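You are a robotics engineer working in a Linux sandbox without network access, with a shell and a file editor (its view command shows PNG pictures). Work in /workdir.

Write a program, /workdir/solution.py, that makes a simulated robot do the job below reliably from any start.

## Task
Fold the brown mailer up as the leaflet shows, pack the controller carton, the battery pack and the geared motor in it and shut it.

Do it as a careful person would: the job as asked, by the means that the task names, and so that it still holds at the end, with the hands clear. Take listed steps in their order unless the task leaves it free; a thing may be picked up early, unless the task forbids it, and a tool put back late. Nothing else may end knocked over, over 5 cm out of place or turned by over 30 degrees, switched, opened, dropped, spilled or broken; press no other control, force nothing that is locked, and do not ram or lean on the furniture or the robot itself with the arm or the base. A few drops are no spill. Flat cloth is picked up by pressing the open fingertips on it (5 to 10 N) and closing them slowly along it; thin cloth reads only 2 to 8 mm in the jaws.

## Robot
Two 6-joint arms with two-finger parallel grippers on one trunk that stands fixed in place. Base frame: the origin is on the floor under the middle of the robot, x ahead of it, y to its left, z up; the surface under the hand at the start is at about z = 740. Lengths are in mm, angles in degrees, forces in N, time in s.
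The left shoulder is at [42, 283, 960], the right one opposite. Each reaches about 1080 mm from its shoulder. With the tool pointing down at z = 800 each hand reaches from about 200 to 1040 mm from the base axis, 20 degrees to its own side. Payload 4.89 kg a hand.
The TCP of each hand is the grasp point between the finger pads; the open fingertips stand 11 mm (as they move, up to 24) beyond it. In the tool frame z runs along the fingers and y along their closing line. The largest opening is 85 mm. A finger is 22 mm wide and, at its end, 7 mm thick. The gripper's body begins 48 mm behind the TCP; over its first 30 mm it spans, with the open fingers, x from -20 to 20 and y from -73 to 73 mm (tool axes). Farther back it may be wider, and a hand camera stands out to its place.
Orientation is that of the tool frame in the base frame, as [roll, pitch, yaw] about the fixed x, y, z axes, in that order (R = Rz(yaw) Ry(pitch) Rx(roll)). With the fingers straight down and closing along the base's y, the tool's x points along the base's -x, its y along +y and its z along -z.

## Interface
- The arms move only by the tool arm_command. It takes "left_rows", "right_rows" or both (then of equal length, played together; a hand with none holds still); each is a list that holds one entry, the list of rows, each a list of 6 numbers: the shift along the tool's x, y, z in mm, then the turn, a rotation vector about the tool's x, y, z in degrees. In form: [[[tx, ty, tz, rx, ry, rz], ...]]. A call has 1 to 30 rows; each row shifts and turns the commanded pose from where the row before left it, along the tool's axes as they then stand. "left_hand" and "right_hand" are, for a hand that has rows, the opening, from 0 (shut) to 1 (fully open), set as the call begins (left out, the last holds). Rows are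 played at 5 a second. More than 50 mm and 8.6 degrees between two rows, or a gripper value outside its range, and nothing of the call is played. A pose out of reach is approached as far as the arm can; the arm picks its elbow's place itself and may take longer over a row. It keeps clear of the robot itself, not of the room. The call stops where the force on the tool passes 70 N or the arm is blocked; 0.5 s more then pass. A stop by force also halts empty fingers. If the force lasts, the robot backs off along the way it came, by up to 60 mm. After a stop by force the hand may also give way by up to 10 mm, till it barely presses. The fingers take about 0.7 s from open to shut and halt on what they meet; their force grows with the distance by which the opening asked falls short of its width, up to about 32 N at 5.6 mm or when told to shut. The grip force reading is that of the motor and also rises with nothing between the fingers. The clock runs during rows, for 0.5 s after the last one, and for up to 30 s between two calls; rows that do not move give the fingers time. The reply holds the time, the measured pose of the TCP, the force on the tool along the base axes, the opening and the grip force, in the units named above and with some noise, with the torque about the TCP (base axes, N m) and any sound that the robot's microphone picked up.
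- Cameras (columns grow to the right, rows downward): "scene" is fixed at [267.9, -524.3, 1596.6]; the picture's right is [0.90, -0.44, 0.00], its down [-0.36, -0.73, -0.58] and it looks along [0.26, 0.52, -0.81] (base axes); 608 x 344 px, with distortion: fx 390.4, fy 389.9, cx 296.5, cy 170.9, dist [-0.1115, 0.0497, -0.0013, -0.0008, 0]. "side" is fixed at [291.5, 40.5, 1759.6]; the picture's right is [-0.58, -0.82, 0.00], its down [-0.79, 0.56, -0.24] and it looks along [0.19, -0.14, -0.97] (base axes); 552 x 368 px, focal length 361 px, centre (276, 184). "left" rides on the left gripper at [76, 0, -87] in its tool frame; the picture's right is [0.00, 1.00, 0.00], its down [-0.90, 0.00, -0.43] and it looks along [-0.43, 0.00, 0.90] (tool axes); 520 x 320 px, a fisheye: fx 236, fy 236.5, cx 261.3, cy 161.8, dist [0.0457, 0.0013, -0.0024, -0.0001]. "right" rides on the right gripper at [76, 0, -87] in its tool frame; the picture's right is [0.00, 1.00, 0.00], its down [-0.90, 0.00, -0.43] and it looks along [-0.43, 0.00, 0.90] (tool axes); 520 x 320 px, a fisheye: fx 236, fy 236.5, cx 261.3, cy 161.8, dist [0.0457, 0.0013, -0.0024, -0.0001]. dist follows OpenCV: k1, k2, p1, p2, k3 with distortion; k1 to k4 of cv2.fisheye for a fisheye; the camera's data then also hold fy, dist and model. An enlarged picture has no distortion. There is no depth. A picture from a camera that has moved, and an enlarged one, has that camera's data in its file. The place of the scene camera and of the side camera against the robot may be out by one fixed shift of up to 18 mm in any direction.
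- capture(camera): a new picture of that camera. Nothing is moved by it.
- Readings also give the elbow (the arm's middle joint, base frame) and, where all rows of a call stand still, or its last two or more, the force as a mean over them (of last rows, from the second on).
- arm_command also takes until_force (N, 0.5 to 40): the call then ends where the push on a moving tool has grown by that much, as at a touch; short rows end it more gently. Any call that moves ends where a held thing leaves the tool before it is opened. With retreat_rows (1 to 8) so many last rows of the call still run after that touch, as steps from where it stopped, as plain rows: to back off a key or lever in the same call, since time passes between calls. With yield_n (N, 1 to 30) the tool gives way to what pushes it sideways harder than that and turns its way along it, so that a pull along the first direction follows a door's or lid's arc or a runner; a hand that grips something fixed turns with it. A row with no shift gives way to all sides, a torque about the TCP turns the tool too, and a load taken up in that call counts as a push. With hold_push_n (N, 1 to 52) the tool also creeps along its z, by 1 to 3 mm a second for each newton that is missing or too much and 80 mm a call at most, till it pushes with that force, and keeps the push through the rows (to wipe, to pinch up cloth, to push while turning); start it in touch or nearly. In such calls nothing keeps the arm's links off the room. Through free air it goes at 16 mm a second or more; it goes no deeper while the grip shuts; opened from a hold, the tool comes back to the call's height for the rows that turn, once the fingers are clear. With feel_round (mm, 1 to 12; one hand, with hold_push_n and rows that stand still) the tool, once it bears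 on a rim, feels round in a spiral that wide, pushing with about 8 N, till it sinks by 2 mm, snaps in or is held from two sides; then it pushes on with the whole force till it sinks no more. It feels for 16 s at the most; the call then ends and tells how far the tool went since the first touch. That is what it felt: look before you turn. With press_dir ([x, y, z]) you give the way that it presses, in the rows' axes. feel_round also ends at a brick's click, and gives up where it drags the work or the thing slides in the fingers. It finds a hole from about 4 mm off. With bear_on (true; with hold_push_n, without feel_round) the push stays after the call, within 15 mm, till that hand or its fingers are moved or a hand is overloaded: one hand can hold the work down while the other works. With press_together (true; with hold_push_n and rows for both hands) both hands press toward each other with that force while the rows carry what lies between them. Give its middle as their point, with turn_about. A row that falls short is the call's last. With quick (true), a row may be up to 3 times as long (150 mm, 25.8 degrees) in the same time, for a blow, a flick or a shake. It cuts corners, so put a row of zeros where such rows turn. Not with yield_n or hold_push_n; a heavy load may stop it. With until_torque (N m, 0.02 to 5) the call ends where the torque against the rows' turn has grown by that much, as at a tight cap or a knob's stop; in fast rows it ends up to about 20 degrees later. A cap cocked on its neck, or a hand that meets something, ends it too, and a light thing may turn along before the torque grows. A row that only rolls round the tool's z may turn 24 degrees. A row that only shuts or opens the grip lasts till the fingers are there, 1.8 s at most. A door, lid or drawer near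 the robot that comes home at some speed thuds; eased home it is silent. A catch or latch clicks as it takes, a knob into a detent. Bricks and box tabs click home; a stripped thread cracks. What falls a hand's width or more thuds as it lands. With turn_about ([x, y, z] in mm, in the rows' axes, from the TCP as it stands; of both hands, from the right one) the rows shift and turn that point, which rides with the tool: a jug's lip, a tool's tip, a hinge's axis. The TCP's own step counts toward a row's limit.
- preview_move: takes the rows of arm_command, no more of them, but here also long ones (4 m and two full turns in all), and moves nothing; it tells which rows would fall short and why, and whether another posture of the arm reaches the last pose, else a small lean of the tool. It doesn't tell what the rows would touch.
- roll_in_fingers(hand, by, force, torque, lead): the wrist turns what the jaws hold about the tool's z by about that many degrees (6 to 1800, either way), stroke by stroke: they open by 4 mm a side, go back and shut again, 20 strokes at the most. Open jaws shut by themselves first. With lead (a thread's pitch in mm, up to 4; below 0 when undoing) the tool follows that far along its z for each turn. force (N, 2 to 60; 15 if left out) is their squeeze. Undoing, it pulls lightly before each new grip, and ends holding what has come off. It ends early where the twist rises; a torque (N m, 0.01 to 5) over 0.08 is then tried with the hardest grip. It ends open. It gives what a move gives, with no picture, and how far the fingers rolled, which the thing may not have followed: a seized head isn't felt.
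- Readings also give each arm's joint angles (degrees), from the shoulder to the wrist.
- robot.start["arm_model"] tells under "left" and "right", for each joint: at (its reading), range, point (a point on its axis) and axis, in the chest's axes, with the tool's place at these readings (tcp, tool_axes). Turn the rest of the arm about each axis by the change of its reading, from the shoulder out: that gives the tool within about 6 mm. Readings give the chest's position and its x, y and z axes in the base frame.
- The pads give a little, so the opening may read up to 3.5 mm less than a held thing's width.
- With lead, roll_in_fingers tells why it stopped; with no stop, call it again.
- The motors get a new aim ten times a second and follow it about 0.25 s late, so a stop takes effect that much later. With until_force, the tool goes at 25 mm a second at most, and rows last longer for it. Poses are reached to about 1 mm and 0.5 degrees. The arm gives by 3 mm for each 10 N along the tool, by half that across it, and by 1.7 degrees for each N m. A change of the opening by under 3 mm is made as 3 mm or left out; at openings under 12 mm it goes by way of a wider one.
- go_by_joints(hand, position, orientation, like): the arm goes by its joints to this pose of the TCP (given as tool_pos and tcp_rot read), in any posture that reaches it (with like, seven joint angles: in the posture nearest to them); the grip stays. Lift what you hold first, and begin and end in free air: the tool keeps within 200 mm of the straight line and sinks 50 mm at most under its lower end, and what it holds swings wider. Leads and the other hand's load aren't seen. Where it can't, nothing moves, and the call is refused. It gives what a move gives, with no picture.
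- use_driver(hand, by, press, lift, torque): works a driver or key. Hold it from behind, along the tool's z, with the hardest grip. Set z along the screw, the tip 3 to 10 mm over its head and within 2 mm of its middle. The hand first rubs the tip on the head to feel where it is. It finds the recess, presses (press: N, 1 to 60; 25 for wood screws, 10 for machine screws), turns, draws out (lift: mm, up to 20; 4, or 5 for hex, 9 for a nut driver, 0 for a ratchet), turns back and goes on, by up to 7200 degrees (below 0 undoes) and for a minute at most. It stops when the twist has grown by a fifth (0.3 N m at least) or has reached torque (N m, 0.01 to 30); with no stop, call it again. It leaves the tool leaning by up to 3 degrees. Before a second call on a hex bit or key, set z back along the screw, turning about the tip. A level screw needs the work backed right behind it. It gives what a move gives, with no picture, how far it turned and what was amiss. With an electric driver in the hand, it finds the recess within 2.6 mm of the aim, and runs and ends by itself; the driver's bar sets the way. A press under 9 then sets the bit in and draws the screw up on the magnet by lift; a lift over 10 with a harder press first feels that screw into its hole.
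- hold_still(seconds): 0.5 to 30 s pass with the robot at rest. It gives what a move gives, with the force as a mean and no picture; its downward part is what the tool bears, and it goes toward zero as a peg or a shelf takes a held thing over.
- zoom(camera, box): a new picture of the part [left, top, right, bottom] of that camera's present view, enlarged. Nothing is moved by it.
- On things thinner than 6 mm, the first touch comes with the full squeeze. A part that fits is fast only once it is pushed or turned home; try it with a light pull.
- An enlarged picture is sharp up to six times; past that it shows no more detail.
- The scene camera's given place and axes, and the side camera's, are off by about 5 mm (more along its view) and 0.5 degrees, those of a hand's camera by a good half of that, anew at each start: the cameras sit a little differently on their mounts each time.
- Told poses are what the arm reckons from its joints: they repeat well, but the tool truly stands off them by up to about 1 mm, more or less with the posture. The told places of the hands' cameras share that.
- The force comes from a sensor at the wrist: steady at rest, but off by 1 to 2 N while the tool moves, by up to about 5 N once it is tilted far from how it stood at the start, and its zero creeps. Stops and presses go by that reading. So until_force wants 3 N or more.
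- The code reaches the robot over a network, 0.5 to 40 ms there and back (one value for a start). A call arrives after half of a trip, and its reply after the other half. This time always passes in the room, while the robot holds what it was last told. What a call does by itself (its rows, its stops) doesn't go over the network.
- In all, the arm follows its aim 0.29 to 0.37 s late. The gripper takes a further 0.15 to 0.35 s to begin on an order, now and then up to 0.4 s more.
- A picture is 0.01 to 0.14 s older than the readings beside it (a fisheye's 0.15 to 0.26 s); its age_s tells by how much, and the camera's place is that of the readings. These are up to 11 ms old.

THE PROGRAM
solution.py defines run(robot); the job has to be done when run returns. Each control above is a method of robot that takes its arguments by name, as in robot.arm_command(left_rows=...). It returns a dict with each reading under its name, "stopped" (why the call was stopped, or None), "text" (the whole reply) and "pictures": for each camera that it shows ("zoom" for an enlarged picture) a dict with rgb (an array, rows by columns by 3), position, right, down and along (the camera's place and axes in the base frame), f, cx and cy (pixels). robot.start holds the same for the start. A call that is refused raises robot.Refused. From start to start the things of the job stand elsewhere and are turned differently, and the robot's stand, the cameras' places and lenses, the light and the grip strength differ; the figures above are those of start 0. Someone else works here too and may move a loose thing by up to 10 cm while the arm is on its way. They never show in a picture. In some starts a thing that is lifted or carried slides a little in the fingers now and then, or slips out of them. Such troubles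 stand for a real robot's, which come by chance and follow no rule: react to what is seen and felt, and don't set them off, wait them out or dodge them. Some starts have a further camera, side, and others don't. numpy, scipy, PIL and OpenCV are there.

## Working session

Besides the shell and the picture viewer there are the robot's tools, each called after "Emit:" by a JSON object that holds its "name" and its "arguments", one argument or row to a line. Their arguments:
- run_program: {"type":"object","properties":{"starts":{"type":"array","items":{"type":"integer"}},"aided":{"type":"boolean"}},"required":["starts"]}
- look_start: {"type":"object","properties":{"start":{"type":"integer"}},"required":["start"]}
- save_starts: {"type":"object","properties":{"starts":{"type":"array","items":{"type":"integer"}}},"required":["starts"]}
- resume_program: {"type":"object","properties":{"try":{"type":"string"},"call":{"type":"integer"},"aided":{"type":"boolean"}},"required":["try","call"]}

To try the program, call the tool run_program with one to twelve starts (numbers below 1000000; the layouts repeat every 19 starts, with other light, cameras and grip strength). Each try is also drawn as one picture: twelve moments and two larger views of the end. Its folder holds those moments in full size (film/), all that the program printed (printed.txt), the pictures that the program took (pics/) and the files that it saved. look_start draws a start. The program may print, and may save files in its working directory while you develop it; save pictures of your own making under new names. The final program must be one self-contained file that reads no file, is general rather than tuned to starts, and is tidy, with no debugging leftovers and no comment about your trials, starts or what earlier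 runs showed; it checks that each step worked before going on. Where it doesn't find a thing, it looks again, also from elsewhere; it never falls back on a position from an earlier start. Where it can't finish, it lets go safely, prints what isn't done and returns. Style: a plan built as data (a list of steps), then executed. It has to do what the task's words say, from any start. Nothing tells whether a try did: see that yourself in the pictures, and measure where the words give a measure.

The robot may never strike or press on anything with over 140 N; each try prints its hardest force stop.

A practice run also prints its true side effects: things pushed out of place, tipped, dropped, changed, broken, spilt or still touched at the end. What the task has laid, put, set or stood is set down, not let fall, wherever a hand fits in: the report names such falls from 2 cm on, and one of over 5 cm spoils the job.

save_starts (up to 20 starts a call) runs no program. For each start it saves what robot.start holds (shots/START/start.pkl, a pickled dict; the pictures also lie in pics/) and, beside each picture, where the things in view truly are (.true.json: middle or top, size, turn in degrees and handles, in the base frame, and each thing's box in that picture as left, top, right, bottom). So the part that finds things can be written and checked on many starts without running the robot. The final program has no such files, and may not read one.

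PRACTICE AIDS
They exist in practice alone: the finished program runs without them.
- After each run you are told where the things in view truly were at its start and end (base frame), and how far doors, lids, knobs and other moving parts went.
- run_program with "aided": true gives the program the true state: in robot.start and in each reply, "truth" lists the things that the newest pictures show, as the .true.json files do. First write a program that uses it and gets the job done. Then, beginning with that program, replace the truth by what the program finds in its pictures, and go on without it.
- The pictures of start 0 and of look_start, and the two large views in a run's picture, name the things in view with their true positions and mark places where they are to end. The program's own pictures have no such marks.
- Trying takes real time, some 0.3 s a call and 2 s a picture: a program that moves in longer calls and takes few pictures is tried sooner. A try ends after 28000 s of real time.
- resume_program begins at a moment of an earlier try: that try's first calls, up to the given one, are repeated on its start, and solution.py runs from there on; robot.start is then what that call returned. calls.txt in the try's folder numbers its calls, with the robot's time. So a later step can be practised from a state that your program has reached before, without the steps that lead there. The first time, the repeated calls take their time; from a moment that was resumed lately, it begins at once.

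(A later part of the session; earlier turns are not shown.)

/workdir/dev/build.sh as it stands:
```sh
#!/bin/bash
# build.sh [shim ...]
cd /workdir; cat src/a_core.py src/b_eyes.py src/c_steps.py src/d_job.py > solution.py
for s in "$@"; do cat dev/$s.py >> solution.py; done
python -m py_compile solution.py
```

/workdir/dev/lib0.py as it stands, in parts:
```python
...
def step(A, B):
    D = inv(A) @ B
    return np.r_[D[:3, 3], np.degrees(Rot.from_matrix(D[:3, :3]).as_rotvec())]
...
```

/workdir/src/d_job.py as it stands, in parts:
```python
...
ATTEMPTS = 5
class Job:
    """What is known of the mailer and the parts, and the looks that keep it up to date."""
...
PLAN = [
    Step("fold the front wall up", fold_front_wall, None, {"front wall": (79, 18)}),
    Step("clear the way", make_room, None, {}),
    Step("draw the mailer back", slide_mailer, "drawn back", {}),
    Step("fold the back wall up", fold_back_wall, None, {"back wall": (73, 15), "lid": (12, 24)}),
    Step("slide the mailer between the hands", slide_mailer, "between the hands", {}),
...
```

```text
truly, parts that move: brown mailer right lid wing turns from 90 (shut) to 0 (open) degrees: 0 at the start, 0 to 152.7 on the way, 89.1 at the end; brown mailer right inner wall turns from 90 (shut) to 0 (open) degrees: 0 at the start, 0 to 109.1 on the way, 86.2 at the end; brown mailer right back ear turns from 90 (shut) to 0 (open) degrees: 0 at the start, -3.6 to 150.3 on the way, 89.5 at the end; brown mailer right wall top turns from 90 (shut) to 0 (open) degrees: 0 at the start, 0 to 99.6 on the way, 93.1 at the end; brown mailer left lid wing turns from 90 (shut) to 0 (open) degrees: 0 at the start, 0 to 151.5 on the way, 89.1 at the end; brown mailer right outer wall turns from 90 (shut) to 0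 (open) degrees: -0 at the start, -0.2 to 90.4 on the way, 89.6 at the end; brown mailer tuck flap turns from 90 (shut) to 0 (open) degrees: -0 at the start, -32.1 to 112.8 on the way, 88.2 at the end; brown mailer left back ear turns from 90 (shut) to 0 (open) degrees: 0 at the start, -1.1 to 147.6 on the way, 89.5 at the end
The mailer is packed and shut.

start 731008: the program ran to its end; ended at 674 s after 405 calls; force stops 0; side effects: none; picture: runs/081_start731008/film.png
truly, at the start (base frame, mm): brown mailer middle [572.0, -88.0, 741.0], turned -75.0 degrees; controller carton middle [687.0, -424.0, 749.0], turned -174.0 degrees; brown mailer inside top [576.0, -87.0, 743.0], turned -75.0 degrees; battery pack middle [575.0, 381.0, 749.0], turned 36.0 degrees; geared motor middle [817.0, 127.0, 749.0], turned 99.0 degrees; brown mailer right front ear middle [516.0, -224.0, 741.0], turned to -0.0 degrees (shut 90.0, open 0.0); brown mailer right outer wall middle [605.0, -210.0, 741.0], turned to -0.0 degrees (shut 90.0, open 0.0); brown mailer right wall top middle [615.0, -244.0, 741.0], turned to 0.0 degrees (shut 90.0, open 0.0); brown mailer left lid wing middle [719.0, 62.0, 741.0], turned to 0.0 degrees (shut 90.0, open 0.0); brown mailer right inner wall middle [624.0, -278.0, 741.0], turned to 0.0 degrees (shut 90.0, open 0.0); brown mailer front wall middle [484.0, -113.0, 741.0], turned to 0.0 degrees (shut 90.0, open 0.0); brown mailer left back ear middle [628.0, 48.0, 741.0], turned to 0.0 degrees (shut 90.0, open 0.0); brown mailer left inner wall middle [519.0, 102.0, 741.0], turned to 0.0 degrees (shut 90.0, open 0.0); brown mailer left wall top middle [529.0, 68.0, 741.0], turned to 0.0 degrees (shut 90.0, open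 0.0); brown mailer right back ear middle [690.0, -176.0, 741.0], turned to 0.0 degrees (shut 90.0, open 0.0); brown mailer left outer wall middle [538.0, 33.0, 741.0], turned to -0.0 degrees (shut 90.0, open 0.0)
truly, at the end (base frame, mm): brown mailer middle [517.0, -78.0, 741.0], turned -92.0 degrees; controller carton middle [517.0, -125.0, 752.0], turned 177.0 degrees; brown mailer inside top [521.0, -78.0, 743.0], turned -92.0 degrees; battery pack middle [527.0, -24.0, 752.0], turned -2.0 degrees; geared motor middle [520.0, -71.0, 752.0], turned 179.0 degrees; brown mailer right wall top middle [514.0, -168.0, 806.0], turned to 93.7 degrees (shut 90.0, open 0.0); brown mailer left wall top middle [519.0, 12.0, 806.0], turned to 91.8 degrees (shut 90.0, open 0.0); brown mailer right lid wing middle [515.0, -160.0, 780.0], turned to 89.1 degrees (shut 90.0, open 0.0); brown mailer left lid wing middle [520.0, 4.0, 780.0], turned to 89.1 degrees (shut 90.0, open 0.0); brown mailer right outer wall middle [514.0, -171.0, 774.0], turned to 89.6 degrees (shut 90.0, open 0.0); brown mailer left outer wall middle [519.0, 16.0, 774.0], turned to 89.6 degrees (shut 90.0, open 0.0); brown mailer right inner wall middle [514.0, -164.0, 774.0], turned to 85.6 degrees (shut 90.0, open 0.0); brown mailer left inner wall middle [519.0, 8.0, 774.0], turned to 87.6 degrees (shut 90.0, open 0.0); brown mailer right back ear middle [546.0, -169.0, 772.0], turned to 89.5 degrees (shut 90.0, open 0.0); brown mailer right front ear middle [481.0, -167.0, 773.0], turned to 89.5 degrees (shut 90.0, open 0.0); brown mailer left front ear middle [486.0, 13.0, 773.0], turned to 89.5 degrees (shut 90.0, open 0.0)
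truly, parts that move: brown mailer right front ear turns from 90 (shut) to 0 (open) degrees: -0 at the start, -6.9 to 150.5 on the way, 89.5 at the end; brown mailer right outer wall turns from 90 (shut) to 0 (open) degrees: -0 at the start, -0.1 to 90.4 on the way, 89.6 at the end; brown mailer right wall top turns from 90 (shut) to 0 (open) degrees: 0 at the start, 0 to 99.7 on the way, 93.7 at the end; brown mailer left lid wing turns from 90 (shut) to 0 (open) degrees: 0 at the start, -0.5 to 150.7 on the way, 89.1 at the end; brown mailer right inner wall turns from 90 (shut) to 0 (open) degrees: 0 at the start, 0 to 109.5 on the way, 85.6 at the end; brown mailer front wall turns from 90 (shut) to 0 (open) degrees: 0 at the start, 0 to 138.2 on the way, 89.2 at the end; brown mailer left back ear turns from 90 (shut) to 0 (open) degrees: 0 at the start, 0 to 147.5 on the way, 89.5 at the end; brown mailer left inner wall turns from 90 (shut) to 0 (open) degrees: 0 at the start, 0 to 109.9 on the way, 87.6 at the end
The mailer is packed and shut.

start 731009: the program ran to its end; ended at 647 s after 387 calls; force stops 0; side effects: none; picture: runs/081_start731009/film.png
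truly, at the start (base frame, mm): brown mailer middle [387.0, 27.0, 741.0], turned -78.0 degrees; controller carton middle [409.0, -316.0, 749.0], turned -175.0 degrees; brown mailer inside top [391.0, 28.0, 743.0], turned -78.0 degrees; battery pack middle [375.0, 324.0, 749.0], turned 152.0 degrees; geared motor middle [430.0, 424.0, 749.0], turned -87.0 degrees; brown mailer right lid wing middle [587.0, -39.0, 741.0], turned to 0.0 degrees (shut 90.0, open 0.0); brown mailer right back ear middle [499.0, -68.0, 741.0], turned to 0.0 degrees (shut 90.0, open 0.0); brown mailer lid middle [565.0, 65.0, 741.0], turned to -0.0 degrees (shut 90.0, open 0.0); brown mailer back wall middle [477.0, 46.0, 741.0], turned to -0.0 degrees (shut 90.0, open 0.0); brown mailer right outer wall middle [413.0, -96.0, 741.0], turned to -0.0 degrees (shut 90.0, open 0.0); brown mailer right wall top middle [421.0, -131.0, 741.0], turned to 0.0 degrees (shut 90.0, open 0.0); brown mailer tuck flap middle [649.0, 82.0, 741.0], turned to -0.0 degrees (shut 90.0, open 0.0); brown mailer right inner wall middle [428.0, -166.0, 741.0], turned to 0.0 degrees (shut 90.0, open 0.0); leaflet middle [849.0, -28.0, 873.0], turned -89.0 degrees; brown mailer left lid wing middle [544.0, 169.0, 741.0], turned to 0.0 degrees (shut 90.0, open 0.0); brown mailer left back ear middle [452.0, 160.0, 741.0], turned to 0.0 degrees (shut 90.0, open 0.0)
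truly, at the end (base frame, mm): brown mailer middle [449.0, 18.0, 741.0], turned -93.0 degrees; brown mailer inside top [453.0, 17.0, 743.0], turned -93.0 degrees; battery pack middle [459.0, 71.0, 752.0], turned 178.0 degrees; geared motor middle [453.0, 24.0, 752.0], turned -3.0 degrees; brown mailer right wall top middle [445.0, -73.0, 806.0], turned to 93.2 degrees (shut 90.0, open 0.0); brown mailer left wall top middle [454.0, 108.0, 806.0], turned to 91.8 degrees (shut 90.0, open 0.0); brown mailer right lid wing middle [446.0, -65.0, 780.0], turned to 89.1 degrees (shut 90.0, open 0.0); brown mailer left lid wing middle [455.0, 100.0, 780.0], turned to 89.1 degrees (shut 90.0, open 0.0); brown mailer right outer wall middle [445.0, -76.0, 774.0], turned to 89.6 degrees (shut 90.0, open 0.0); brown mailer left outer wall middle [454.0, 111.0, 774.0], turned to 89.6 degrees (shut 90.0, open 0.0); brown mailer left inner wall middle [454.0, 104.0, 774.0], turned to 87.5 degrees (shut 90.0, open 0.0); brown mailer right inner wall middle [445.0, -69.0, 774.0], turned to 86.2 degrees (shut 90.0, open 0.0); brown mailer left front ear middle [421.0, 109.0, 773.0], turned to 89.5 degrees (shut 90.0, open 0.0); brown mailer right back ear middle [477.0, -74.0, 772.0], turned to 89.5 degrees (shut 90.0, open 0.0); brown mailer right front ear middle [412.0, -71.0, 773.0], turned to 89.5 degrees (shut 90.0, open 0.0); brown mailer left back ear middle [486.0, 106.0, 772.0], turned to 89.5 degrees (shut 90.0, open 0.0)
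truly, parts that move: brown mailer right lid wing turns from 90 (shut) to 0 (open) degrees: 0 at the start, 0 to 151.9 on the way, 89.1 at the end; brown mailer right back ear turns from 90 (shut) to 0 (open) degrees: 0 at the start, -2.8 to 147.7 on the way, 89.5 at the end; brown mailer lid turns from 90 (shut) to 0 (open) degrees: -0 at the start, -53.9 to 91.2 on the way, 91.1 at the end; brown mailer back wall turns from 90 (shut) to 0 (open) degrees: -0 at the start, -0.1 to 136.5 on the way, 91.1 at the end; brown mailer right outer wall turns from 90 (shut) to 0 (open) degrees: -0 at the start, -0.2 to 90.4 on the way, 89.6 at the end; brown mailer right wall top turns from 90 (shut) to 0 (open) degrees: 0 at the start, 0 to 99.7 on the way, 93.2 at the end; brown mailer tuck flap turns from 90 (shut) to 0 (open) degrees: -0 at the start, -32.8 to 112.3 on the way, 88.5 at the end; brown mailer right inner wall turns from 90 (shut) to 0 (open) degrees: 0 at the start, 0 to 108.1 on the way, 86.2 at the end
The mailer is packed and shut.

start 731010: the program ran to its end; ended at 796 s after 487 calls; force stops 0; side effects: none; picture: runs/081_start731010/film.png
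truly, at the start (base frame, mm): brown mailer middle [507.0, -258.0, 741.0], turned -47.0 degrees; controller carton middle [551.0, -496.0, 749.0], turned 153.0 degrees; brown mailer inside top [510.0, -255.0, 743.0], turned -47.0 degrees; battery pack middle [558.0, 174.0, 749.0], turned 162.0 degrees; geared motor middle [470.0, 61.0, 749.0], turned 29.0 degrees; brown mailer right front ear middle [520.0, -404.0, 741.0], turned to -0.0 degrees (shut 90.0, open 0.0); brown mailer right outer wall middle [592.0, -350.0, 741.0], turned to -0.0 degrees (shut 90.0, open 0.0); brown mailer right wall top middle [617.0, -376.0, 741.0], turned to 0.0 degrees (shut 90.0, open 0.0); brown mailer front wall middle [440.0, -319.0, 741.0], turned to 0.0 degrees (shut 90.0, open 0.0); brown mailer right inner wall middle [641.0, -402.0, 741.0], turned to 0.0 degrees (shut 90.0, open 0.0); brown mailer left lid wing middle [568.0, -56.0, 741.0], turned to 0.0 degrees (shut 90.0, open 0.0); brown mailer right back ear middle [652.0, -282.0, 741.0], turned to 0.0 degrees (shut 90.0, open 0.0); brown mailer left back ear middle [494.0, -111.0, 741.0], turned to 0.0 degrees (shut 90.0, open 0.0); brown mailer tuck flap middle [703.0, -76.0, 741.0], turned to -0.0 degrees (shut 90.0, open 0.0); brown mailer left front ear middle [362.0, -233.0, 741.0], turned to -0.0 degrees (shut 90.0, open 0.0); brown mailer lid middle [640.0, -134.0, 741.0], turned to -0.0 degrees (shut 90.0, open 0.0)
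truly, at the end (base frame, mm): brown mailer middle [476.0, -81.0, 741.0], turned -89.0 degrees; controller carton middle [476.0, -129.0, 752.0], turned 180.0 degrees; brown mailer inside top [480.0, -81.0, 743.0], turned -89.0 degrees; battery pack middle [491.0, -28.0, 752.0], turned 173.0 degrees; geared motor middle [476.0, -74.0, 752.0], turned 1.0 degrees; brown mailer left wall top middle [475.0, 10.0, 806.0], turned to 91.8 degrees (shut 90.0, open 0.0); brown mailer right wall top middle [477.0, -171.0, 806.0], turned to 93.6 degrees (shut 90.0, open 0.0); brown mailer left lid wing middle [476.0, 2.0, 780.0], turned to 89.1 degrees (shut 90.0, open 0.0); brown mailer right lid wing middle [478.0, -163.0, 780.0], turned to 89.1 degrees (shut 90.0, open 0.0); brown mailer right outer wall middle [477.0, -174.0, 774.0], turned to 89.6 degrees (shut 90.0, open 0.0); brown mailer left outer wall middle [475.0, 13.0, 774.0], turned to 89.6 degrees (shut 90.0, open 0.0); brown mailer left inner wall middle [475.0, 6.0, 774.0], turned to 87.6 degrees (shut 90.0, open 0.0); brown mailer right inner wall middle [477.0, -167.0, 774.0], turned to 85.7 degrees (shut 90.0, open 0.0); brown mailer right front ear middle [444.0, -171.0, 773.0], turned to 89.5 degrees (shut 90.0, open 0.0); brown mailer left front ear middle [442.0, 9.0, 773.0], turned to 89.5 degrees (shut 90.0, open 0.0); brown mailer left back ear middle [507.0, 10.0, 772.0], turned to 89.5 degrees (shut 90.0, open 0.0)
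truly, parts that move: brown mailer right front ear turns from 90 (shut) to 0 (open) degrees: -0 at the start, -5.2 to 148.3 on the way, 89.5 at the end; brown mailer right outer wall turns from 90 (shut) to 0 (open) degrees: -0 at the start, -0.2 to 90.4 on the way, 89.6 at the end; brown mailer right wall top turns from 90 (shut) to 0 (open) degrees: 0 at the start, 0 to 99.1 on the way, 93.6 at the end; brown mailer front wall turns from 90 (shut) to 0 (open) degrees: 0 at the start, 0 to 137.4 on the way, 89.2 at the end; brown mailer right inner wall turns from 90 (shut) to 0 (open) degrees: 0 at the start, 0 to 109.6 on the way, 85.7 at the end; brown mailer left lid wing turns from 90 (shut) to 0 (open) degrees: 0 at the start, 0 to 153.3 on the way, 89.1 at the end; brown mailer right back ear turns from 90 (shut) to 0 (open) degrees: 0 at the start, -3.3 to 148.8 on the way, 89.5 at the end; brown mailer left back ear turns from 90 (shut) to 0 (open) degrees: 0 at the start, -1.1 to 149.6 on the way, 89.5 at the end
clear the way: stopped in row 1 (left hand): the held thing left the tool; the commanded pose is now the measured one
pack the controller carton: stopped in row 3 (right hand): the held thing left the tool; the commanded pose is now the measured one
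pack the battery pack: stopped in row 3 (left hand): the held thing left the tool; the commanded pose is now the measured one
pack the battery pack: stopped in row 1 (left hand): the held thing left the tool; the commanded pose is now the measured one
The mailer is packed and shut.

start 731011: the program ran to its end; ended at 676 s after 379 calls; force stops 3, the hardest at 72 N; side effects: none; picture: runs/081_start731011/film.png
truly, at the start (base frame, mm): brown mailer middle [405.0, 19.0, 741.0], turned -122.0 degrees; controller carton middle [357.0, -307.0, 749.0], turned 88.0 degrees; brown mailer inside top [408.0, 16.0, 743.0], turned -122.0 degrees; battery pack middle [468.0, 294.0, 749.0], turned -126.0 degrees; geared motor middle [611.0, 153.0, 749.0], turned -133.0 degrees; brown mailer left inner wall middle [511.0, 185.0, 741.0], turned to 0.0 degrees (shut 90.0, open 0.0); brown mailer left wall top middle [492.0, 155.0, 741.0], turned to 0.0 degrees (shut 90.0, open 0.0); brown mailer right lid wing middle [501.0, -169.0, 741.0], turned to 0.0 degrees (shut 90.0, open 0.0); brown mailer lid middle [558.0, -79.0, 741.0], turned to -0.0 degrees (shut 90.0, open 0.0); brown mailer tuck flap middle [631.0, -125.0, 741.0], turned to -0.0 degrees (shut 90.0, open 0.0); brown mailer left outer wall middle [473.0, 125.0, 741.0], turned to -0.0 degrees (shut 90.0, open 0.0); brown mailer right back ear middle [419.0, -128.0, 741.0], turned to 0.0 degrees (shut 90.0, open 0.0); brown mailer back wall middle [482.0, -31.0, 741.0], turned to -0.0 degrees (shut 90.0, open 0.0); brown mailer left front ear middle [391.0, 165.0, 741.0], turned to -0.0 degrees (shut 90.0, open 0.0); brown mailer left lid wing middle [616.0, 10.0, 741.0], turned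 to 0.0 degrees (shut 90.0, open 0.0); brown mailer left back ear middle [544.0, 68.0, 741.0], turned to 0.0 degrees (shut 90.0, open 0.0)
truly, at the end (base frame, mm): brown mailer middle [419.0, 29.0, 741.0], turned -79.0 degrees; controller carton middle [357.0, -307.0, 749.0], turned 88.0 degrees; brown mailer inside top [423.0, 29.0, 743.0], turned -79.0 degrees; battery pack middle [519.0, 355.0, 749.0], turned -128.0 degrees; geared motor middle [639.0, 305.0, 749.0], turned -135.0 degrees; brown mailer left lid wing middle [520.0, 156.0, 843.0], turned to -0.3 degrees (shut 90.0, open 0.0); brown mailer left inner wall middle [399.0, 134.0, 817.0], turned to 52.7 degrees (shut 90.0, open 0.0); brown mailer tuck flap middle [600.0, 63.0, 903.0], turned to 1.4 degrees (shut 90.0, open 0.0); brown mailer right lid wing middle [559.0, -53.0, 843.0], turned to 0.1 degrees (shut 90.0, open 0.0); brown mailer left wall top middle [394.0, 160.0, 796.0], turned to 41.3 degrees (shut 90.0, open 0.0); brown mailer lid middle [539.0, 51.0, 843.0], turned to -25.7 degrees (shut 90.0, open 0.0); brown mailer left back ear middle [447.0, 124.0, 780.0], turned to 92.7 degrees (shut 90.0, open 0.0); brown mailer right front ear middle [398.0, -68.0, 777.0], turned to 86.3 degrees (shut 90.0, open 0.0); brown mailer right back ear middle [484.0, -61.0, 779.0], turned to 67.0 degrees (shut 90.0, open 0.0); brown mailer left outer wall middle [398.0, 141.0, 767.0], turned to 51.2 degrees (shut 90.0, open 0.0); brown mailer left front ear middle [364.0, 112.0, 777.0], turned to 85.2 degrees (shut 90.0, open 0.0)
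truly, parts that move: brown mailer left inner wall turns from 90 (shut) to 0 (open) degrees: 0 at the start, 0 to 110.6 on the way, 52.7 at the end; brown mailer left wall top turns from 90 (shut) to 0 (open) degrees: 0 at the start, 0 to 100.3 on the way, 41.3 at the end; brown mailer right lid wing turns from 90 (shut) to 0 (open) degrees: 0 at the start, 0 to 0.1 on the way, 0.1 at the end; brown mailer lid turns from 90 (shut) to 0 (open) degrees: -0 at the start, -52.7 to 22.6 on the way, -25.7 at the end; brown mailer tuck flap turns from 90 (shut) to 0 (open) degrees: -0 at the start, -31.7 to 89.6 on the way, 1.4 at the end; brown mailer left outer wall turns from 90 (shut) to 0 (open) degrees: -0 at the start, -0.2 to 91.8 on the way, 51.2 at the end; brown mailer right back ear turns from 90 (shut) to 0 (open) degrees: 0 at the start, -1.2 to 146.3 on the way, 67 at the end; brown mailer back wall turns from 90 (shut) to 0 (open) degrees: -0 at the start, -0.2 to 136.5 on the way, 69.9 at the end
clear the way: the battery pack is not in the jaws
lock the left side wall: the left outer wall stands at 57 degrees
lock the left side wall: the left wall top stands at 4 degrees
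lock the left side wall: the left inner wall stands at 3 degrees
lock the left side wall: the back wall stands at 71 degrees
lock the left side wall: stopped in row 8 (left hand): the force on the tool passed its limit at 70 N (the readings are from after the stop); the commanded pose is now the measured one
lock the left side wall: the left outer wall stands at 45 degrees
lock the left side wall: the left wall top stands at 46 degrees
lock the left side wall: the left inner wall stands at 43 degrees
lock the left side wall: the back wall stands at 71 degrees
lock the left side wall: the side wall does not close over the ears
lock the left side wall: the left outer wall stands at 50 degrees
lock the left side wall: the left wall top stands at 55 degrees
lock the left side wall: the left inner wall stands at 52 degrees
lock the left side wall: the front wall stands at 78 degrees
lock the left side wall: the back wall stands at 68 degrees
lock the left side wall: stopped in row 2 (left hand): the force on the tool passed its limit at 70 N (the readings are from after the stop); the commanded pose is now the measured one
lock the left side wall: the left outer wall stands at 51 degrees
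lock the left side wall: the left wall top stands at 47 degrees
lock the left side wall: the left inner wall stands at 43 degrees
lock the left side wall: the back wall stands at 69 degrees
lock the left side wall: stopped in row 1 (left hand): the force on the tool passed its limit at 72 N (the readings are from after the stop); the commanded pose is now the measured one
lock the left side wall: the left outer wall stands at 52 degrees
lock the left side wall: the left wall top stands at 47 degrees
lock the left side wall: the left inner wall stands at 43 degrees
lock the left side wall: the back wall stands at 69 degrees
Stopped: 5 attempts have failed. Not done: lock the left side wall, press the left tabs home, lock the right side wall, press the right tabs home, pack the controller carton, pack the battery pack, pack the geared motor, check the contents, fold the left wing in, fold the right wing in, fold the tuck flap, shut the lid, press the lid home.
```

View /workdir/runs/081_start731004/film.png

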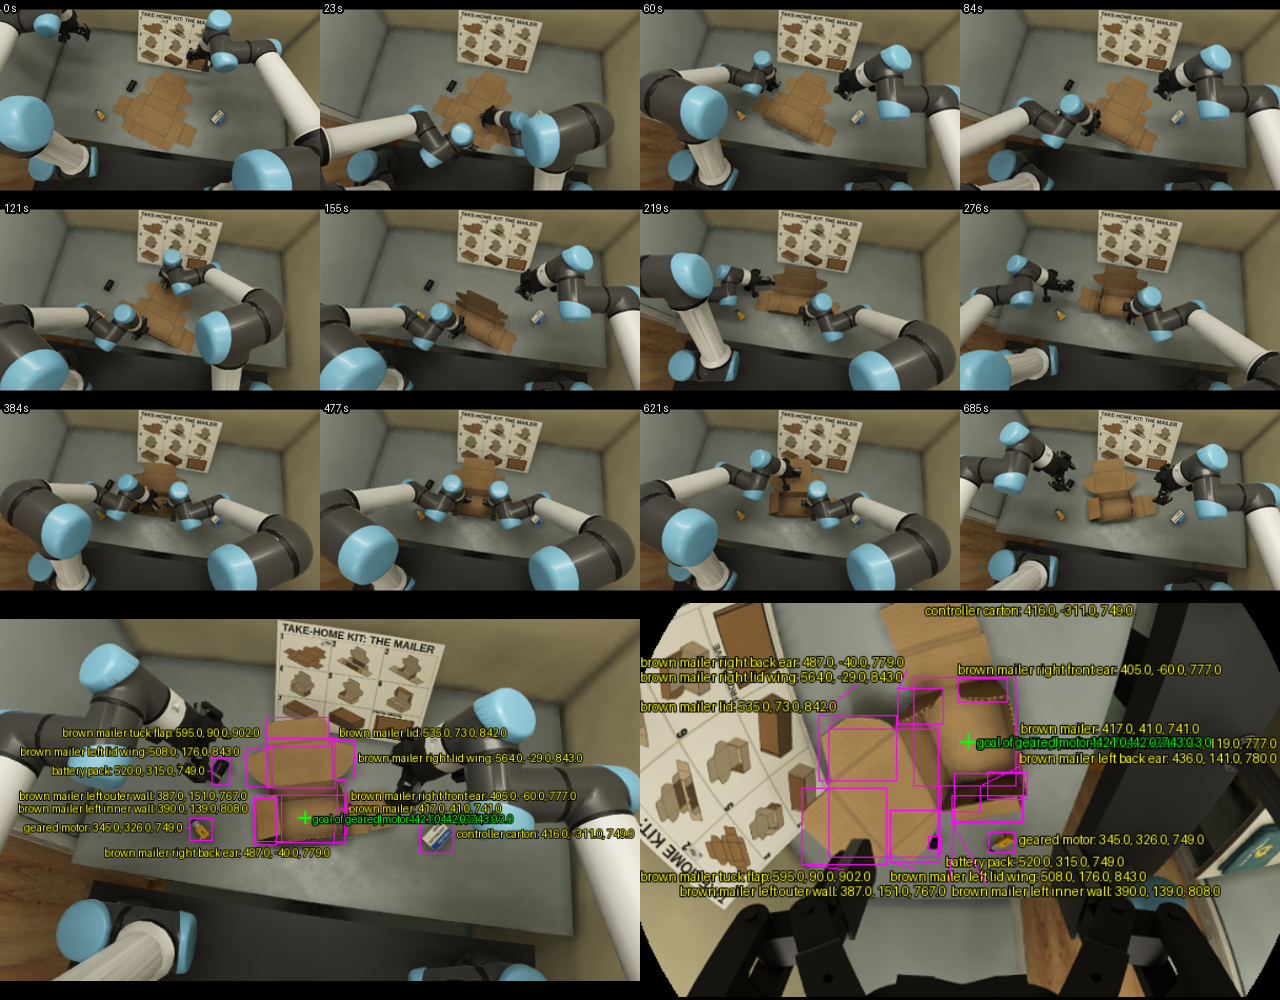

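```bash
cd /workdir && cp solution.py dev/solution_v2.py; cat dev/rep.sh; cat dev/shim_resume.py; head -3 runs/081_start731004/calls.txt | cut -c1-300; grep -n capture runs/081_start731004/calls.txt | awk '{print $1,$2,$3,$4}' | tr '\n' ';' | cut -c1-1500
```

```text
#!/bin/bash
# rep.sh run: troubles, end state and worst errors only
for d in /workdir/runs/$1*; do python - $d <<'P'
import sys,re
d=sys.argv[1]; L=open(d+'/log.txt').read().split('\n'); n=0; o=[]; w=[0,0,0]; seen=set(); sq=[]
for l in L:
    if l.startswith('=='): n+=1
    elif l.startswith('!!'): o.append(f'[{n}] '+l.split(': ',1)[-1][:70])
    elif 'MISSING' in l: o.append(f'[{n}] '+l.strip())
    elif ' seen ' in l and 'ERR' in l:
        e=[abs(float(x)) for x in re.search(r'ERR \[(.*?)\]',l).group(1).split()]; w=[max(a,b) for a,b in zip(w,e)]
        x=[t for t in re.findall(r'(\w+)=(-?\d+)',l.split('ERR')[1]) if abs(int(t[1]))>8 and t[0] not in seen]; seen|={t[0] for t in x}
        if x: o.append(f'[{n}] err {x}')
    elif 'squeeze_side' in l and not 'w3' in l.split('|')[0][-7:]: sq.append(('C' if 'click' in l else 'o' if re.search(r'[LR]\([^lr]*w(1[1-9]|2\d)\.',l) else '.'))
    elif 'press_tabs' in l and re.search(r'F\S+,[123]\d ',l): sq.append(re.search(r'[LR]\(\S+,(\d+)\)',l).group(1)+' ')
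parts=[re.sub(r'[ .]+',' ',l.split('ERR')[0].split('[')[1]).strip(' ]') for l in L if l.startswith('   part') and 'MISSING' not in l][-3:]
t=[l.split()[0] for l in L if re.match(r'\d+ ',l)][-1]
print('##',d.split('/')[-1],'t',t,w,'/'.join(parts),''.join(sq),'; '.join(o))
P
done


# ======================= dev: resume
def resumed(robot):
    job = Job(robot); _truth(robot.start); job.folds = {n: 0 for n in ("front wall", "back wall", "lid", "tuck flap")}
    _shots(job, ("scene",)); _adopt(job); job.choose_places()
    return job, job.rig.hands["left"], job.rig.hands["right"]
def steps(job, first, last=99):
    for step in PLAN[first:last + 1]:
        if not job.carry_out(step): print("gave up", step.name); return
1 2.9 s arm_command
2 3.9 s hold_still
3 3.9 s capture
3:3 3.9 s capture;4:4 4.0 s capture;7:7 7.3 s capture;8:8 7.3 s capture;11:11 11.8 s capture;12:12 11.9 s capture;32:32 49.0 s capture;33:33 49.0 s capture;36:36 54.1 s capture;50:50 73.7 s capture;51:51 73.7 s capture;60:60 87.9 s capture;61:61 87.9 s capture;95:95 148.1 s capture;96:96 148.1 s capture;105:105 163.5 s capture;106:106 163.5 s capture;123:123 206.4 s capture;124:124 206.4 s capture;141:141 249.7 s capture;142:142 249.8 s capture;158:158 280.4 s capture;159:159 280.4 s capture;201:201 354.1 s capture;202:202 354.1 s capture;230:230 409.4 s capture;231:231 409.4 s capture;282:282 502.4 s capture;283:283 502.4 s capture;334:334 596.1 s capture;335:335 596.1 s capture;385:385 683.2 s capture;386:386 683.3 s capture;
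```

```bash
cd /workdir && cat > dev/x.py <<'EOF'


del PLAN[9:]
_co1 = Job.carry_out
def _co2(self, step):
    global ATTEMPTS
    if step.action is lock_first_side: ATTEMPTS = 2
    return _co1(self, step)
Job.carry_out = _co2
EOF
dev/build.sh shim_log shim_eyes x
```

```text
(no output)
```

Emit:
{"name": "run_program", "arguments": {
  "starts": [731004,731011],
  "aided": true
}}

```text
start 731004: the program ran to its end; ended at 445 s after 252 calls; force stops 0; side effects: none; picture: runs/082_start731004/film.png
truly, at the start (base frame, mm): brown mailer middle [360.0, 31.0, 741.0], turned -108.0 degrees; controller carton middle [416.0, -311.0, 749.0], turned 142.0 degrees; brown mailer inside top [363.0, 30.0, 743.0], turned -108.0 degrees; battery pack middle [534.0, 186.0, 749.0], turned 161.0 degrees; geared motor middle [345.0, 326.0, 749.0], turned 52.0 degrees; brown mailer right lid wing middle [501.0, -125.0, 741.0], turned to 0.0 degrees (shut 90.0, open 0.0); brown mailer tuck flap middle [615.0, -49.0, 741.0], turned to -0.0 degrees (shut 90.0, open 0.0); leaflet middle [783.0, -31.0, 873.0], turned -92.0 degrees; brown mailer lid middle [533.0, -23.0, 741.0], turned to -0.0 degrees (shut 90.0, open 0.0); brown mailer right back ear middle [410.0, -107.0, 741.0], turned to 0.0 degrees (shut 90.0, open 0.0); brown mailer back wall middle [447.0, 4.0, 741.0], turned to -0.0 degrees (shut 90.0, open 0.0); brown mailer left lid wing middle [565.0, 78.0, 741.0], turned to 0.0 degrees (shut 90.0, open 0.0); brown mailer right outer wall middle [322.0, -89.0, 741.0], turned to -0.0 degrees (shut 90.0, open 0.0); brown mailer right wall top middle [311.0, -123.0, 741.0], turned to 0.0 degrees (shut 90.0, open 0.0); brown mailer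 left back ear middle [481.0, 115.0, 741.0], turned to 0.0 degrees (shut 90.0, open 0.0); brown mailer right inner wall middle [300.0, -157.0, 741.0], turned to 0.0 degrees (shut 90.0, open 0.0)
truly, at the end (base frame, mm): brown mailer middle [423.0, 33.0, 741.0], turned -80.0 degrees; controller carton middle [416.0, -311.0, 749.0], turned 142.0 degrees; brown mailer inside top [427.0, 33.0, 743.0], turned -80.0 degrees; battery pack middle [520.0, 314.0, 749.0], turned 161.0 degrees; geared motor middle [345.0, 326.0, 749.0], turned 52.0 degrees; brown mailer left lid wing middle [522.0, 158.0, 846.0], turned to -0.5 degrees (shut 90.0, open 0.0); brown mailer left inner wall middle [405.0, 137.0, 813.0], turned to 64.5 degrees (shut 90.0, open 0.0); brown mailer tuck flap middle [597.0, 63.0, 909.0], turned to 1.3 degrees (shut 90.0, open 0.0); brown mailer right lid wing middle [559.0, -51.0, 846.0], turned to 0.0 degrees (shut 90.0, open 0.0); brown mailer left wall top middle [400.0, 165.0, 796.0], turned to 38.2 degrees (shut 90.0, open 0.0); brown mailer lid middle [540.0, 53.0, 845.0], turned to -23.6 degrees (shut 90.0, open 0.0); brown mailer left back ear middle [450.0, 132.0, 779.0], turned to 83.7 degrees (shut 90.0, open 0.0); brown mailer right front ear middle [402.0, -68.0, 776.0], turned to 78.9 degrees (shut 90.0, open 0.0); brown mailer right back ear middle [485.0, -55.0, 779.0], turned to 73.3 degrees (shut 90.0, open 0.0); brown mailer left outer wall middle [403.0, 145.0, 767.0], turned to 51.0 degrees (shut 90.0, open 0.0); brown mailer left front ear middle [370.0, 116.0, 776.0], turned to 86.8 degrees (shut 90.0, open 0.0)
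truly, parts that move: brown mailer right lid wing turns from 90 (shut) to 0 (open) degrees: 0 at the start, 0 to 0.1 on the way, 0 at the end; brown mailer tuck flap turns from 90 (shut) to 0 (open) degrees: -0 at the start, -32.4 to 89.7 on the way, 1.3 at the end; brown mailer lid turns from 90 (shut) to 0 (open) degrees: -0 at the start, -47.7 to 24.3 on the way, -23.6 at the end; brown mailer right back ear turns from 90 (shut) to 0 (open) degrees: 0 at the start, -1.4 to 148 on the way, 73.3 at the end; brown mailer back wall turns from 90 (shut) to 0 (open) degrees: -0 at the start, -0.2 to 135.6 on the way, 71 at the end; brown mailer left lid wing turns from 90 (shut) to 0 (open) degrees: 0 at the start, -0.6 to 0.1 on the way, -0.5 at the end; brown mailer right outer wall turns from 90 (shut) to 0 (open) degrees: -0 at the start, -0 to 18.9 on the way, 3.3 at the end; brown mailer right wall top turns from 90 (shut) to 0 (open) degrees: 0 at the start, 0 to 0.9 on the way, 0.7 at the end
lock the left side wall: the left outer wall stands at 52 degrees
lock the left side wall: the left wall top stands at 48 degrees
lock the left side wall: the left inner wall stands at 48 degrees
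lock the left side wall: the back wall stands at 71 degrees
lock the left side wall: the side wall does not close over the ears
lock the left side wall: the left outer wall stands at 52 degrees
lock the left side wall: the left wall top stands at 45 degrees
lock the left side wall: the left inner wall stands at 45 degrees
lock the left side wall: the back wall stands at 70 degrees
Stopped: 2 attempts have failed. Not done: lock the left side wall.

start 731011: the program ran to its end; ended at 378 s after 214 calls; force stops 0; side effects: none; picture: runs/082_start731011/film.png
truly, at the start (base frame, mm): brown mailer middle [405.0, 19.0, 741.0], turned -122.0 degrees; controller carton middle [357.0, -307.0, 749.0], turned 88.0 degrees; brown mailer inside top [408.0, 16.0, 743.0], turned -122.0 degrees; battery pack middle [468.0, 294.0, 749.0], turned -126.0 degrees; geared motor middle [611.0, 153.0, 749.0], turned -133.0 degrees; brown mailer left inner wall middle [511.0, 185.0, 741.0], turned to 0.0 degrees (shut 90.0, open 0.0); brown mailer left wall top middle [492.0, 155.0, 741.0], turned to 0.0 degrees (shut 90.0, open 0.0); brown mailer right lid wing middle [501.0, -169.0, 741.0], turned to 0.0 degrees (shut 90.0, open 0.0); brown mailer lid middle [558.0, -79.0, 741.0], turned to -0.0 degrees (shut 90.0, open 0.0); brown mailer tuck flap middle [631.0, -125.0, 741.0], turned to -0.0 degrees (shut 90.0, open 0.0); brown mailer left outer wall middle [473.0, 125.0, 741.0], turned to -0.0 degrees (shut 90.0, open 0.0); brown mailer right back ear middle [419.0, -128.0, 741.0], turned to 0.0 degrees (shut 90.0, open 0.0); brown mailer back wall middle [482.0, -31.0, 741.0], turned to -0.0 degrees (shut 90.0, open 0.0); brown mailer left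 front ear middle [391.0, 165.0, 741.0], turned to -0.0 degrees (shut 90.0, open 0.0); brown mailer left lid wing middle [616.0, 10.0, 741.0], turned to 0.0 degrees (shut 90.0, open 0.0); brown mailer left back ear middle [544.0, 68.0, 741.0], turned to 0.0 degrees (shut 90.0, open 0.0)
truly, at the end (base frame, mm): brown mailer middle [437.0, 18.0, 741.0], turned -89.0 degrees; controller carton middle [357.0, -307.0, 749.0], turned 88.0 degrees; brown mailer inside top [441.0, 18.0, 743.0], turned -89.0 degrees; battery pack middle [459.0, 306.0, 749.0], turned -125.0 degrees; geared motor middle [639.0, 305.0, 749.0], turned -135.0 degrees; brown mailer left lid wing middle [528.0, 125.0, 857.0], turned to -0.2 degrees (shut 90.0, open 0.0); brown mailer right lid wing middle [530.0, -87.0, 856.0], turned to -0.2 degrees (shut 90.0, open 0.0); brown mailer tuck flap middle [572.0, 20.0, 931.0], turned to 0.2 degrees (shut 90.0, open 0.0); brown mailer left wall top middle [437.0, 109.0, 807.0], turned to 80.7 degrees (shut 90.0, open 0.0); brown mailer lid middle [529.0, 19.0, 856.0], turned to -27.2 degrees (shut 90.0, open 0.0); brown mailer left outer wall middle [437.0, 112.0, 774.0], turned to 89.6 degrees (shut 90.0, open 0.0); brown mailer left inner wall middle [437.0, 105.0, 776.0], turned to 98.6 degrees (shut 90.0, open 0.0); brown mailer right front ear middle [404.0, -73.0, 774.0], turned to 87.2 degrees (shut 90.0, open 0.0); brown mailer left back ear middle [471.0, 109.0, 774.0], turned to 89.5 degrees (shut 90.0, open 0.0); brown mailer right back ear middle [473.0, -73.0, 774.0], turned to 85.5 degrees (shut 90.0, open 0.0); brown mailer left front ear middle [402.0, 108.0, 774.0], turned to 89.5 degrees (shut 90.0, open 0.0)
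truly, parts that move: brown mailer left inner wall turns from 90 (shut) to 0 (open) degrees: 0 at the start, 0 to 110.1 on the way, 98.6 at the end; brown mailer left wall top turns from 90 (shut) to 0 (open) degrees: 0 at the start, 0 to 99.2 on the way, 80.7 at the end; brown mailer right lid wing turns from 90 (shut) to 0 (open) degrees: 0 at the start, -0.2 to 0.1 on the way, -0.2 at the end; brown mailer lid turns from 90 (shut) to 0 (open) degrees: -0 at the start, -53 to 24.5 on the way, -27.2 at the end; brown mailer tuck flap turns from 90 (shut) to 0 (open) degrees: -0 at the start, -32.2 to 89.7 on the way, 0.2 at the end; brown mailer left outer wall turns from 90 (shut) to 0 (open) degrees: -0 at the start, -0.2 to 90.4 on the way, 89.6 at the end; brown mailer right back ear turns from 90 (shut) to 0 (open) degrees: 0 at the start, -1.2 to 148.9 on the way, 85.5 at the end; brown mailer back wall turns from 90 (shut) to 0 (open) degrees: -0 at the start, -0.2 to 136.2 on the way, 86.3 at the end
The mailer is packed and shut.
```

```bash
cd /workdir && awk '/== lock the left/,0' runs/082_start731004/log.txt | cut -c1-210 | sed 's/lock_first_side/lfs/; s/squeeze_side/sq/' | grep -v '^!!' | head -100
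```

```text
== lock the left side wall
286 lfs:743 R(1,91,96) w30.0 | 
288 lfs:744 L(4,90,74) w76.3 | 
290 lfs:745 L(4,90,66) e0,-0,3 F-1,-1,6 w76.8 | 
291 lfs:746 L(3,90,62) e1,-0,2 F-0,1,5 w54.0 | bw=82 fw=90 l=6
293 lfs:747 L(1,90,57) e1,-0,4 F-1,-0,8 w34.3 | bw=87 l=1
294 lfs:748 l(1,90,57) e1,-0,4 F-1,-0,8 w34.8 R(1,91,21) w30.0 | 
296 lfs:749 l(1,90,57) e1,-0,4 F-1,-0,7 w34.3 R(1,91,20) w3.1 | rbe=88 rfe=88
298 lfs:750 L(-25,90,141) w37.2 | l=4
300 lfs:751 R(1,90,18) e1,-0,14 F-8,2,35 w2.9 | fw=92 rbe=90 rfe=90
304 lean_lid_back:724 L(-4,-15,153) w0.0 r(2,90,18) e1,-1,14 F-7,2,35 w2.9 | 
306 lean_lid_back:725 L(125,-15,129) w0.0 r(2,90,18) e1,-1,14 F-7,1,35 w2.9 | l=-47
310 lean_lid_back:727 L(4,-15,157) w0.0 r(2,90,18) e1,-1,14 F-6,2,35 w2.9 | l=-24 @2,-0,0 t0
313 lfs:755 L(-15,-11,16) w0.0 r(2,90,18) e1,-1,14 F-6,1,35 w2.9 |  @2,-0,0 t0
315 lfs:756 L(-15,-10,5) e0,1,21 F-10,4,53 w0.0 r(2,90,18) e1,-1,14 F-3,1,32 w2.9 |  @2,-0,0 t0
316 lfs:757 l(-15,-10,5) e0,1,20 F-11,3,53 w0.0 R(2,90,18) w2.9 |  @2,-0,0 t0
317 lfs:763 l(-15,-10,5) e1,1,20 F-11,3,54 w0.0 R(2,91,18) e0,1,-4 F3,-2,-11 w3.1 |  @2,-0,0 t0
318 lfs:763 l(-15,-11,5) e1,1,20 F-12,3,55 w0.0 R(2,91,19) e0,1,-7 F7,-1,-21 w3.1 |  @2,-0,0 t0
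319 lfs:763 l(-15,-11,5) e1,1,20 F-12,4,55 w0.0 R(2,91,22) e-0,2,-8 F5,-2,-21 w3.1 | bw=84 fw=88 @2,-0,0 t0
320 lfs:763 l(-14,-11,5) e1,1,20 F-12,3,54 w0.0 R(1,91,24) e-1,2,-9 F4,-2,-24 w3.1 |  @2,-0,0 t0
320 lfs:763 l(-14,-11,5) e1,1,20 F-11,3,55 w0.0 R(1,91,24) e-1,2,-9 F4,-1,-24 w3.1 | fw=86 @2,-0,0 t0
322 lfs:764 l(-14,-11,5) e1,1,21 F-11,3,54 w0.0 R(1,92,24) w3.1 |  @2,-0,0 t0
325 lfs:765 L(-9,200,169) w0.0 |  @2,-1,0 t0
327 lfs:767 L(1,255,48) w54.7 |  @2,-1,0 t0
329 lfs:768 L(1,194,70) w54.7 | low=52 @2,-1,0 t0
331 wrap_side:670 L(1,84,81) w55.2 | bw=82 lbe=90 lfe=90 liw=14 low=90 lwt=24 @1,-2,1 t0
333 wrap_side:672 L(2,67,51) e2,-0,2 w54.7 | liw=47 lwt=66 @1,-2,1 t0
335 wrap_side:674 L(1,72,39) w43.9 r(1,92,24) F-1,0,7 w3.1 | liw=67
336 wrap_side:674 L(1,79,27) w32.4 | liw=86 low=88 @2,-1,0 t0
338 wrap_side:674 L(1,81,18) w26.4 | liw=92 lwt=69 @2,-1,0 t0
341 sq:686 L(1,89,17) w9.1 | liw=111
342 sq:692 L(1,89,15) e1,-1,15 F-8,4,36 w9.1 | 
343 sq:692 L(1,89,15) e1,-1,19 F-10,6,46 w9.1 | 
344 sq:692 L(1,89,15) e1,-1,21 F-12,7,54 w9.1 |  @2,-1,0 t0
345 sq:697 L(1,88,16) w9.1 |  @2,-1,0 t0
347 sq:698 L(1,88,17) w30.0 | liw=104 lwt=64 @2,-1,0 t0
348 sq:699 L(1,89,94) w30.0 | lbe=85 lfe=87 liw=65 low=51 lwt=40 rbe=88 rfe=88
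350 lfs:770 R(1,92,24) w30.0 | bw=72 fw=81 rbe=85
351 lfs:771 R(1,92,111) w30.0 | 
355 stand_back:1180 L(-3,160,311) w0.0 R(3,160,311) w0.0 | 
   seen [439.8  22.4  -0.6] bw=71 fw=82 lbe=87 lfe=87 liw=48 low=52 lwt=48 l=-22 rbe=90 rfe=87 row=6 ERR [-0.2 -0.6 -0.6] liw=-16 lwt=8 rbe=5
360 lfs:743 R(0,91,96) w30.0 | 
362 lfs:744 L(5,89,76) e1,-1,2 F-1,0,3 w76.3 | liw=71 lwt=43
364 lfs:745 L(6,87,75) e2,-3,10 F-3,-3,24 w79.7 | lbe=90 liw=77 lwt=36
365 lfs:746 L(4,86,72) e2,-3,12 F-4,-4,27 w56.4 | lbe=100 low=57
366 lfs:747 L(3,84,70) e3,-5,17 F-4,-8,39 w39.1 | lbe=112 low=62 rfe=86
367 lfs:748 l(3,84,70) e3,-5,17 F-3,-8,38 w38.9 R(0,92,21) w30.0 |  @1,2,-0 t0
369 lfs:749 l(3,85,70) e3,-4,16 F-3,-6,39 w38.4 R(1,91,21) w3.1 | rbe=87 @1,2,-0 t0
370 lfs:750 L(-24,89,138) e1,-1,-2 w35.5 | liw=64 stopped in row 3 (left hand): the held thing left the tool; the commanded pose is now the 
371 lfs:750 L(-25,91,140) w35.5 R(1,91,21) w3.1 |  @1,2,1 t0
373 lfs:751 R(1,90,10) e-0,-1,6 F-1,0,16 w3.1 | bw=85 fw=92 rbe=89 rfe=89 @1,2,1 t0
376 lean_lid_back:724 L(-5,-15,152) w0.0 r(1,90,9) e0,-0,5 F-3,-1,15 w3.1 |  @1,2,1 t0
378 lean_lid_back:725 L(124,-15,128) w0.0 r(1,90,9) e0,-0,5 F-4,-0,16 w3.1 | l=-45 @1,2,1 t0
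382 lean_lid_back:727 L(3,-15,157) w0.0 r(1,90,9) e0,-0,5 F-1,0,14 w3.1 | l=-24 @1,2,1 t0
385 lfs:755 L(-15,-11,20) e-0,-0,4 F-3,-2,13 w0.0 r(1,90,9) e0,-0,5 F-2,-1,16 w3.1 | lbe=92 liw=80 low=54 @1,2,1 t0
387 lfs:756 L(-9,-9,9) e4,0,25 F-11,-5,58 w0.0 r(1,90,9) e0,-0,5 F0,-1,12 w3.1 | lbe=95 liw=98 low=57 @1,2,1 t0
388 lfs:757 l(-9,-9,9) e4,0,25 F-12,-5,58 w0.0 R(1,90,9) F3,-1,1 w3.1 |  @1,2,1 t0
389 lfs:763 l(-9,-9,9) e4,0,25 F-11,-5,58 w0.0 R(1,90,11) e-0,-0,-2 F4,-3,-2 w3.1 | lbe=97 @1,2,1 t0
390 lfs:763 l(-8,-8,9) e4,1,25 F-11,-4,58 w0.0 R(0,90,13) e-1,-0,-4 F5,-6,-4 w3.1 |  @1,2,-0 t1
391 lfs:763 l(-8,-8,9) e4,1,25 F-12,-3,61 w0.0 R(-0,90,15) e-1,-0,-5 F4,-5,-6 w3.6 | lbe=99 @1,2,-0 t2
392 lfs:764 l(-9,-9,8) e4,-0,25 F-10,-6,57 w0.0 R(-1,90,12) e-0,0,-2 F4,-3,0 w3.1 | lfe=89 @1,2,-0 t1
396 lfs:765 L(-10,200,170) w0.0 | liw=64 lwt=38
397 lfs:767 L(-0,255,47) w55.2 | low=50
399 lfs:768 L(-0,194,70) w55.2 | 
401 wrap_side:670 L(1,84,83) e0,0,2 F2,-0,3 w56.4 | lbe=95 liw=56 low=69 lwt=58 rbe=92 rfe=92 @0,-3,-0 t1
403 wrap_side:672 L(0,67,54) e0,-1,3 F-2,2,4 w58.1 | lbe=89 liw=67 low=73 lwt=50 @1,-2,-0 t1
405 wrap_side:674 L(0,70,44) e0,-3,5 F-1,-6,9 w48.5 | liw=88 lwt=31 rbe=88 rfe=88 @1,3,-0 t1
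406 wrap_side:674 L(1,73,40) e1,-7,12 F-2,-14,26 w46.8 r(0,88,15) e0,-2,0 F1,-7,-0 w3.6 | liw=98 low=76 lwt=22 rbe=85 rfe=85 @1,6,-0 t2
407 wrap_side:674 L(1,73,39) e1,-9,20 F-7,-22,47 w46.8 r(-0,88,15) e-0,-2,1 F2,-9,0 w3.6 | liw=101 lwt=19 @1,7,-0 t2
409 sq:686 L(2,79,39) e2,-11,21 F-5,-27,47 w46.8 r(0,88,16) e0,-3,2 F3,-11,0 w4.8 | rbe=79 rfe=79 row=3 @2,12,-0 t2
411 sq:686 L(2,80,39) e2,-10,17 F-5,-23,38 w46.8 r(0,88,16) e0,-3,1 F3,-10,0 w4.8 |  @2,14,-0 t2
412 sq:686 L(2,81,39) e2,-9,14 F-4,-21,33 w46.8 r(0,88,15) e0,-2,1 F2,-9,-0 w4.8 | rbe=76 rfe=76 @2,15,1 t2
414 sq:686 L(2,82,40) e2,-8,13 F-1,-18,30 w46.8 r(0,88,15) e0,-2,1 F2,-9,0 w4.8 |  @2,16,1 t1
416 sq:686 L(2,82,40) e2,-8,17 F-3,-16,37 w46.8 r(1,88,15) e1,-2,0 F2,-9,0 w5.3 |  @2,16,1 t1
418 sq:686 L(2,83,40) e2,-7,11 F-0,-16,23 w46.8 r(1,88,15) e1,-2,0 F2,-9,0 w5.3 | liw=99 @3,16,1 t1
420 sq:686 L(2,83,40) e2,-7,15 F-2,-16,32 w46.8 r(1,88,15) e0,-2,0 F2,-9,0 w5.3 | rfe=73 @3,17,1 t1
422 sq:686 L(2,84,40) e2,-6,9 F-0,-14,20 w46.8 r(1,88,14) e0,-2,0 F2,-9,0 w5.3 | lwt=22 rbe=74 @2,17,1 t1
424 let_go:1256 L(2,79,42) e-0,-4,4 F-4,-10,8 w30.5 r(1,88,14) e1,-2,0 F3,-8,0 w5.5 | liw=82 low=73 lwt=36 rbe=72 rfe=69 @3,21,1 t1
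425 let_go:1262 L(-4,80,107) e-0,0,-5 w30.5 | bw=71 lbe=84 lfe=87 liw=64 low=51 lwt=38 rfe=78 @-17,10,11 t1 stopped in row 3 (left hand): the held thing left the tool; the commanded pose is now the 
426 let_go:1262 L(-4,80,112) w30.5 R(-0,90,14) w3.1 |  @-17,10,11 t1
429 let_go:1263 L(-5,80,269) w84.7 |  @-17,9,11 t1
430 let_go:1256 R(-0,90,14) w2.9 |  @-17,9,11 t1
432 let_go:1260 R(-0,90,14) w24.7 | fw=81 @-17,10,11 t0
433 let_go:1262 R(-4,88,84) w24.7 |  @-17,10,11 t0
436 let_go:1263 R(-5,89,269) w85.2 |  @-17,10,11 t0
440 stand_back:1180 L(-1,165,322) w84.7 R(2,164,322) w85.2 |  @-17,10,11 t0
442 stand_back:1180 L(-1,160,310) w0.0 R(2,159,310) w0.0 |  @-17,10,11 t0
   seen [422.8  32.3   9.7] bw=70 fw=81 lbe=87 lfe=87 liw=45 low=52 lwt=45 l=-22 rbe=85 rfe=84 row=4 ERR [-0.3 -0.6 -0.3] liw=-20 lwt=7 rbe=12 rfe=5
445 stand_back:1180 L(35,162,323) w85.2 R(-21,163,322) w84.7 | 
```

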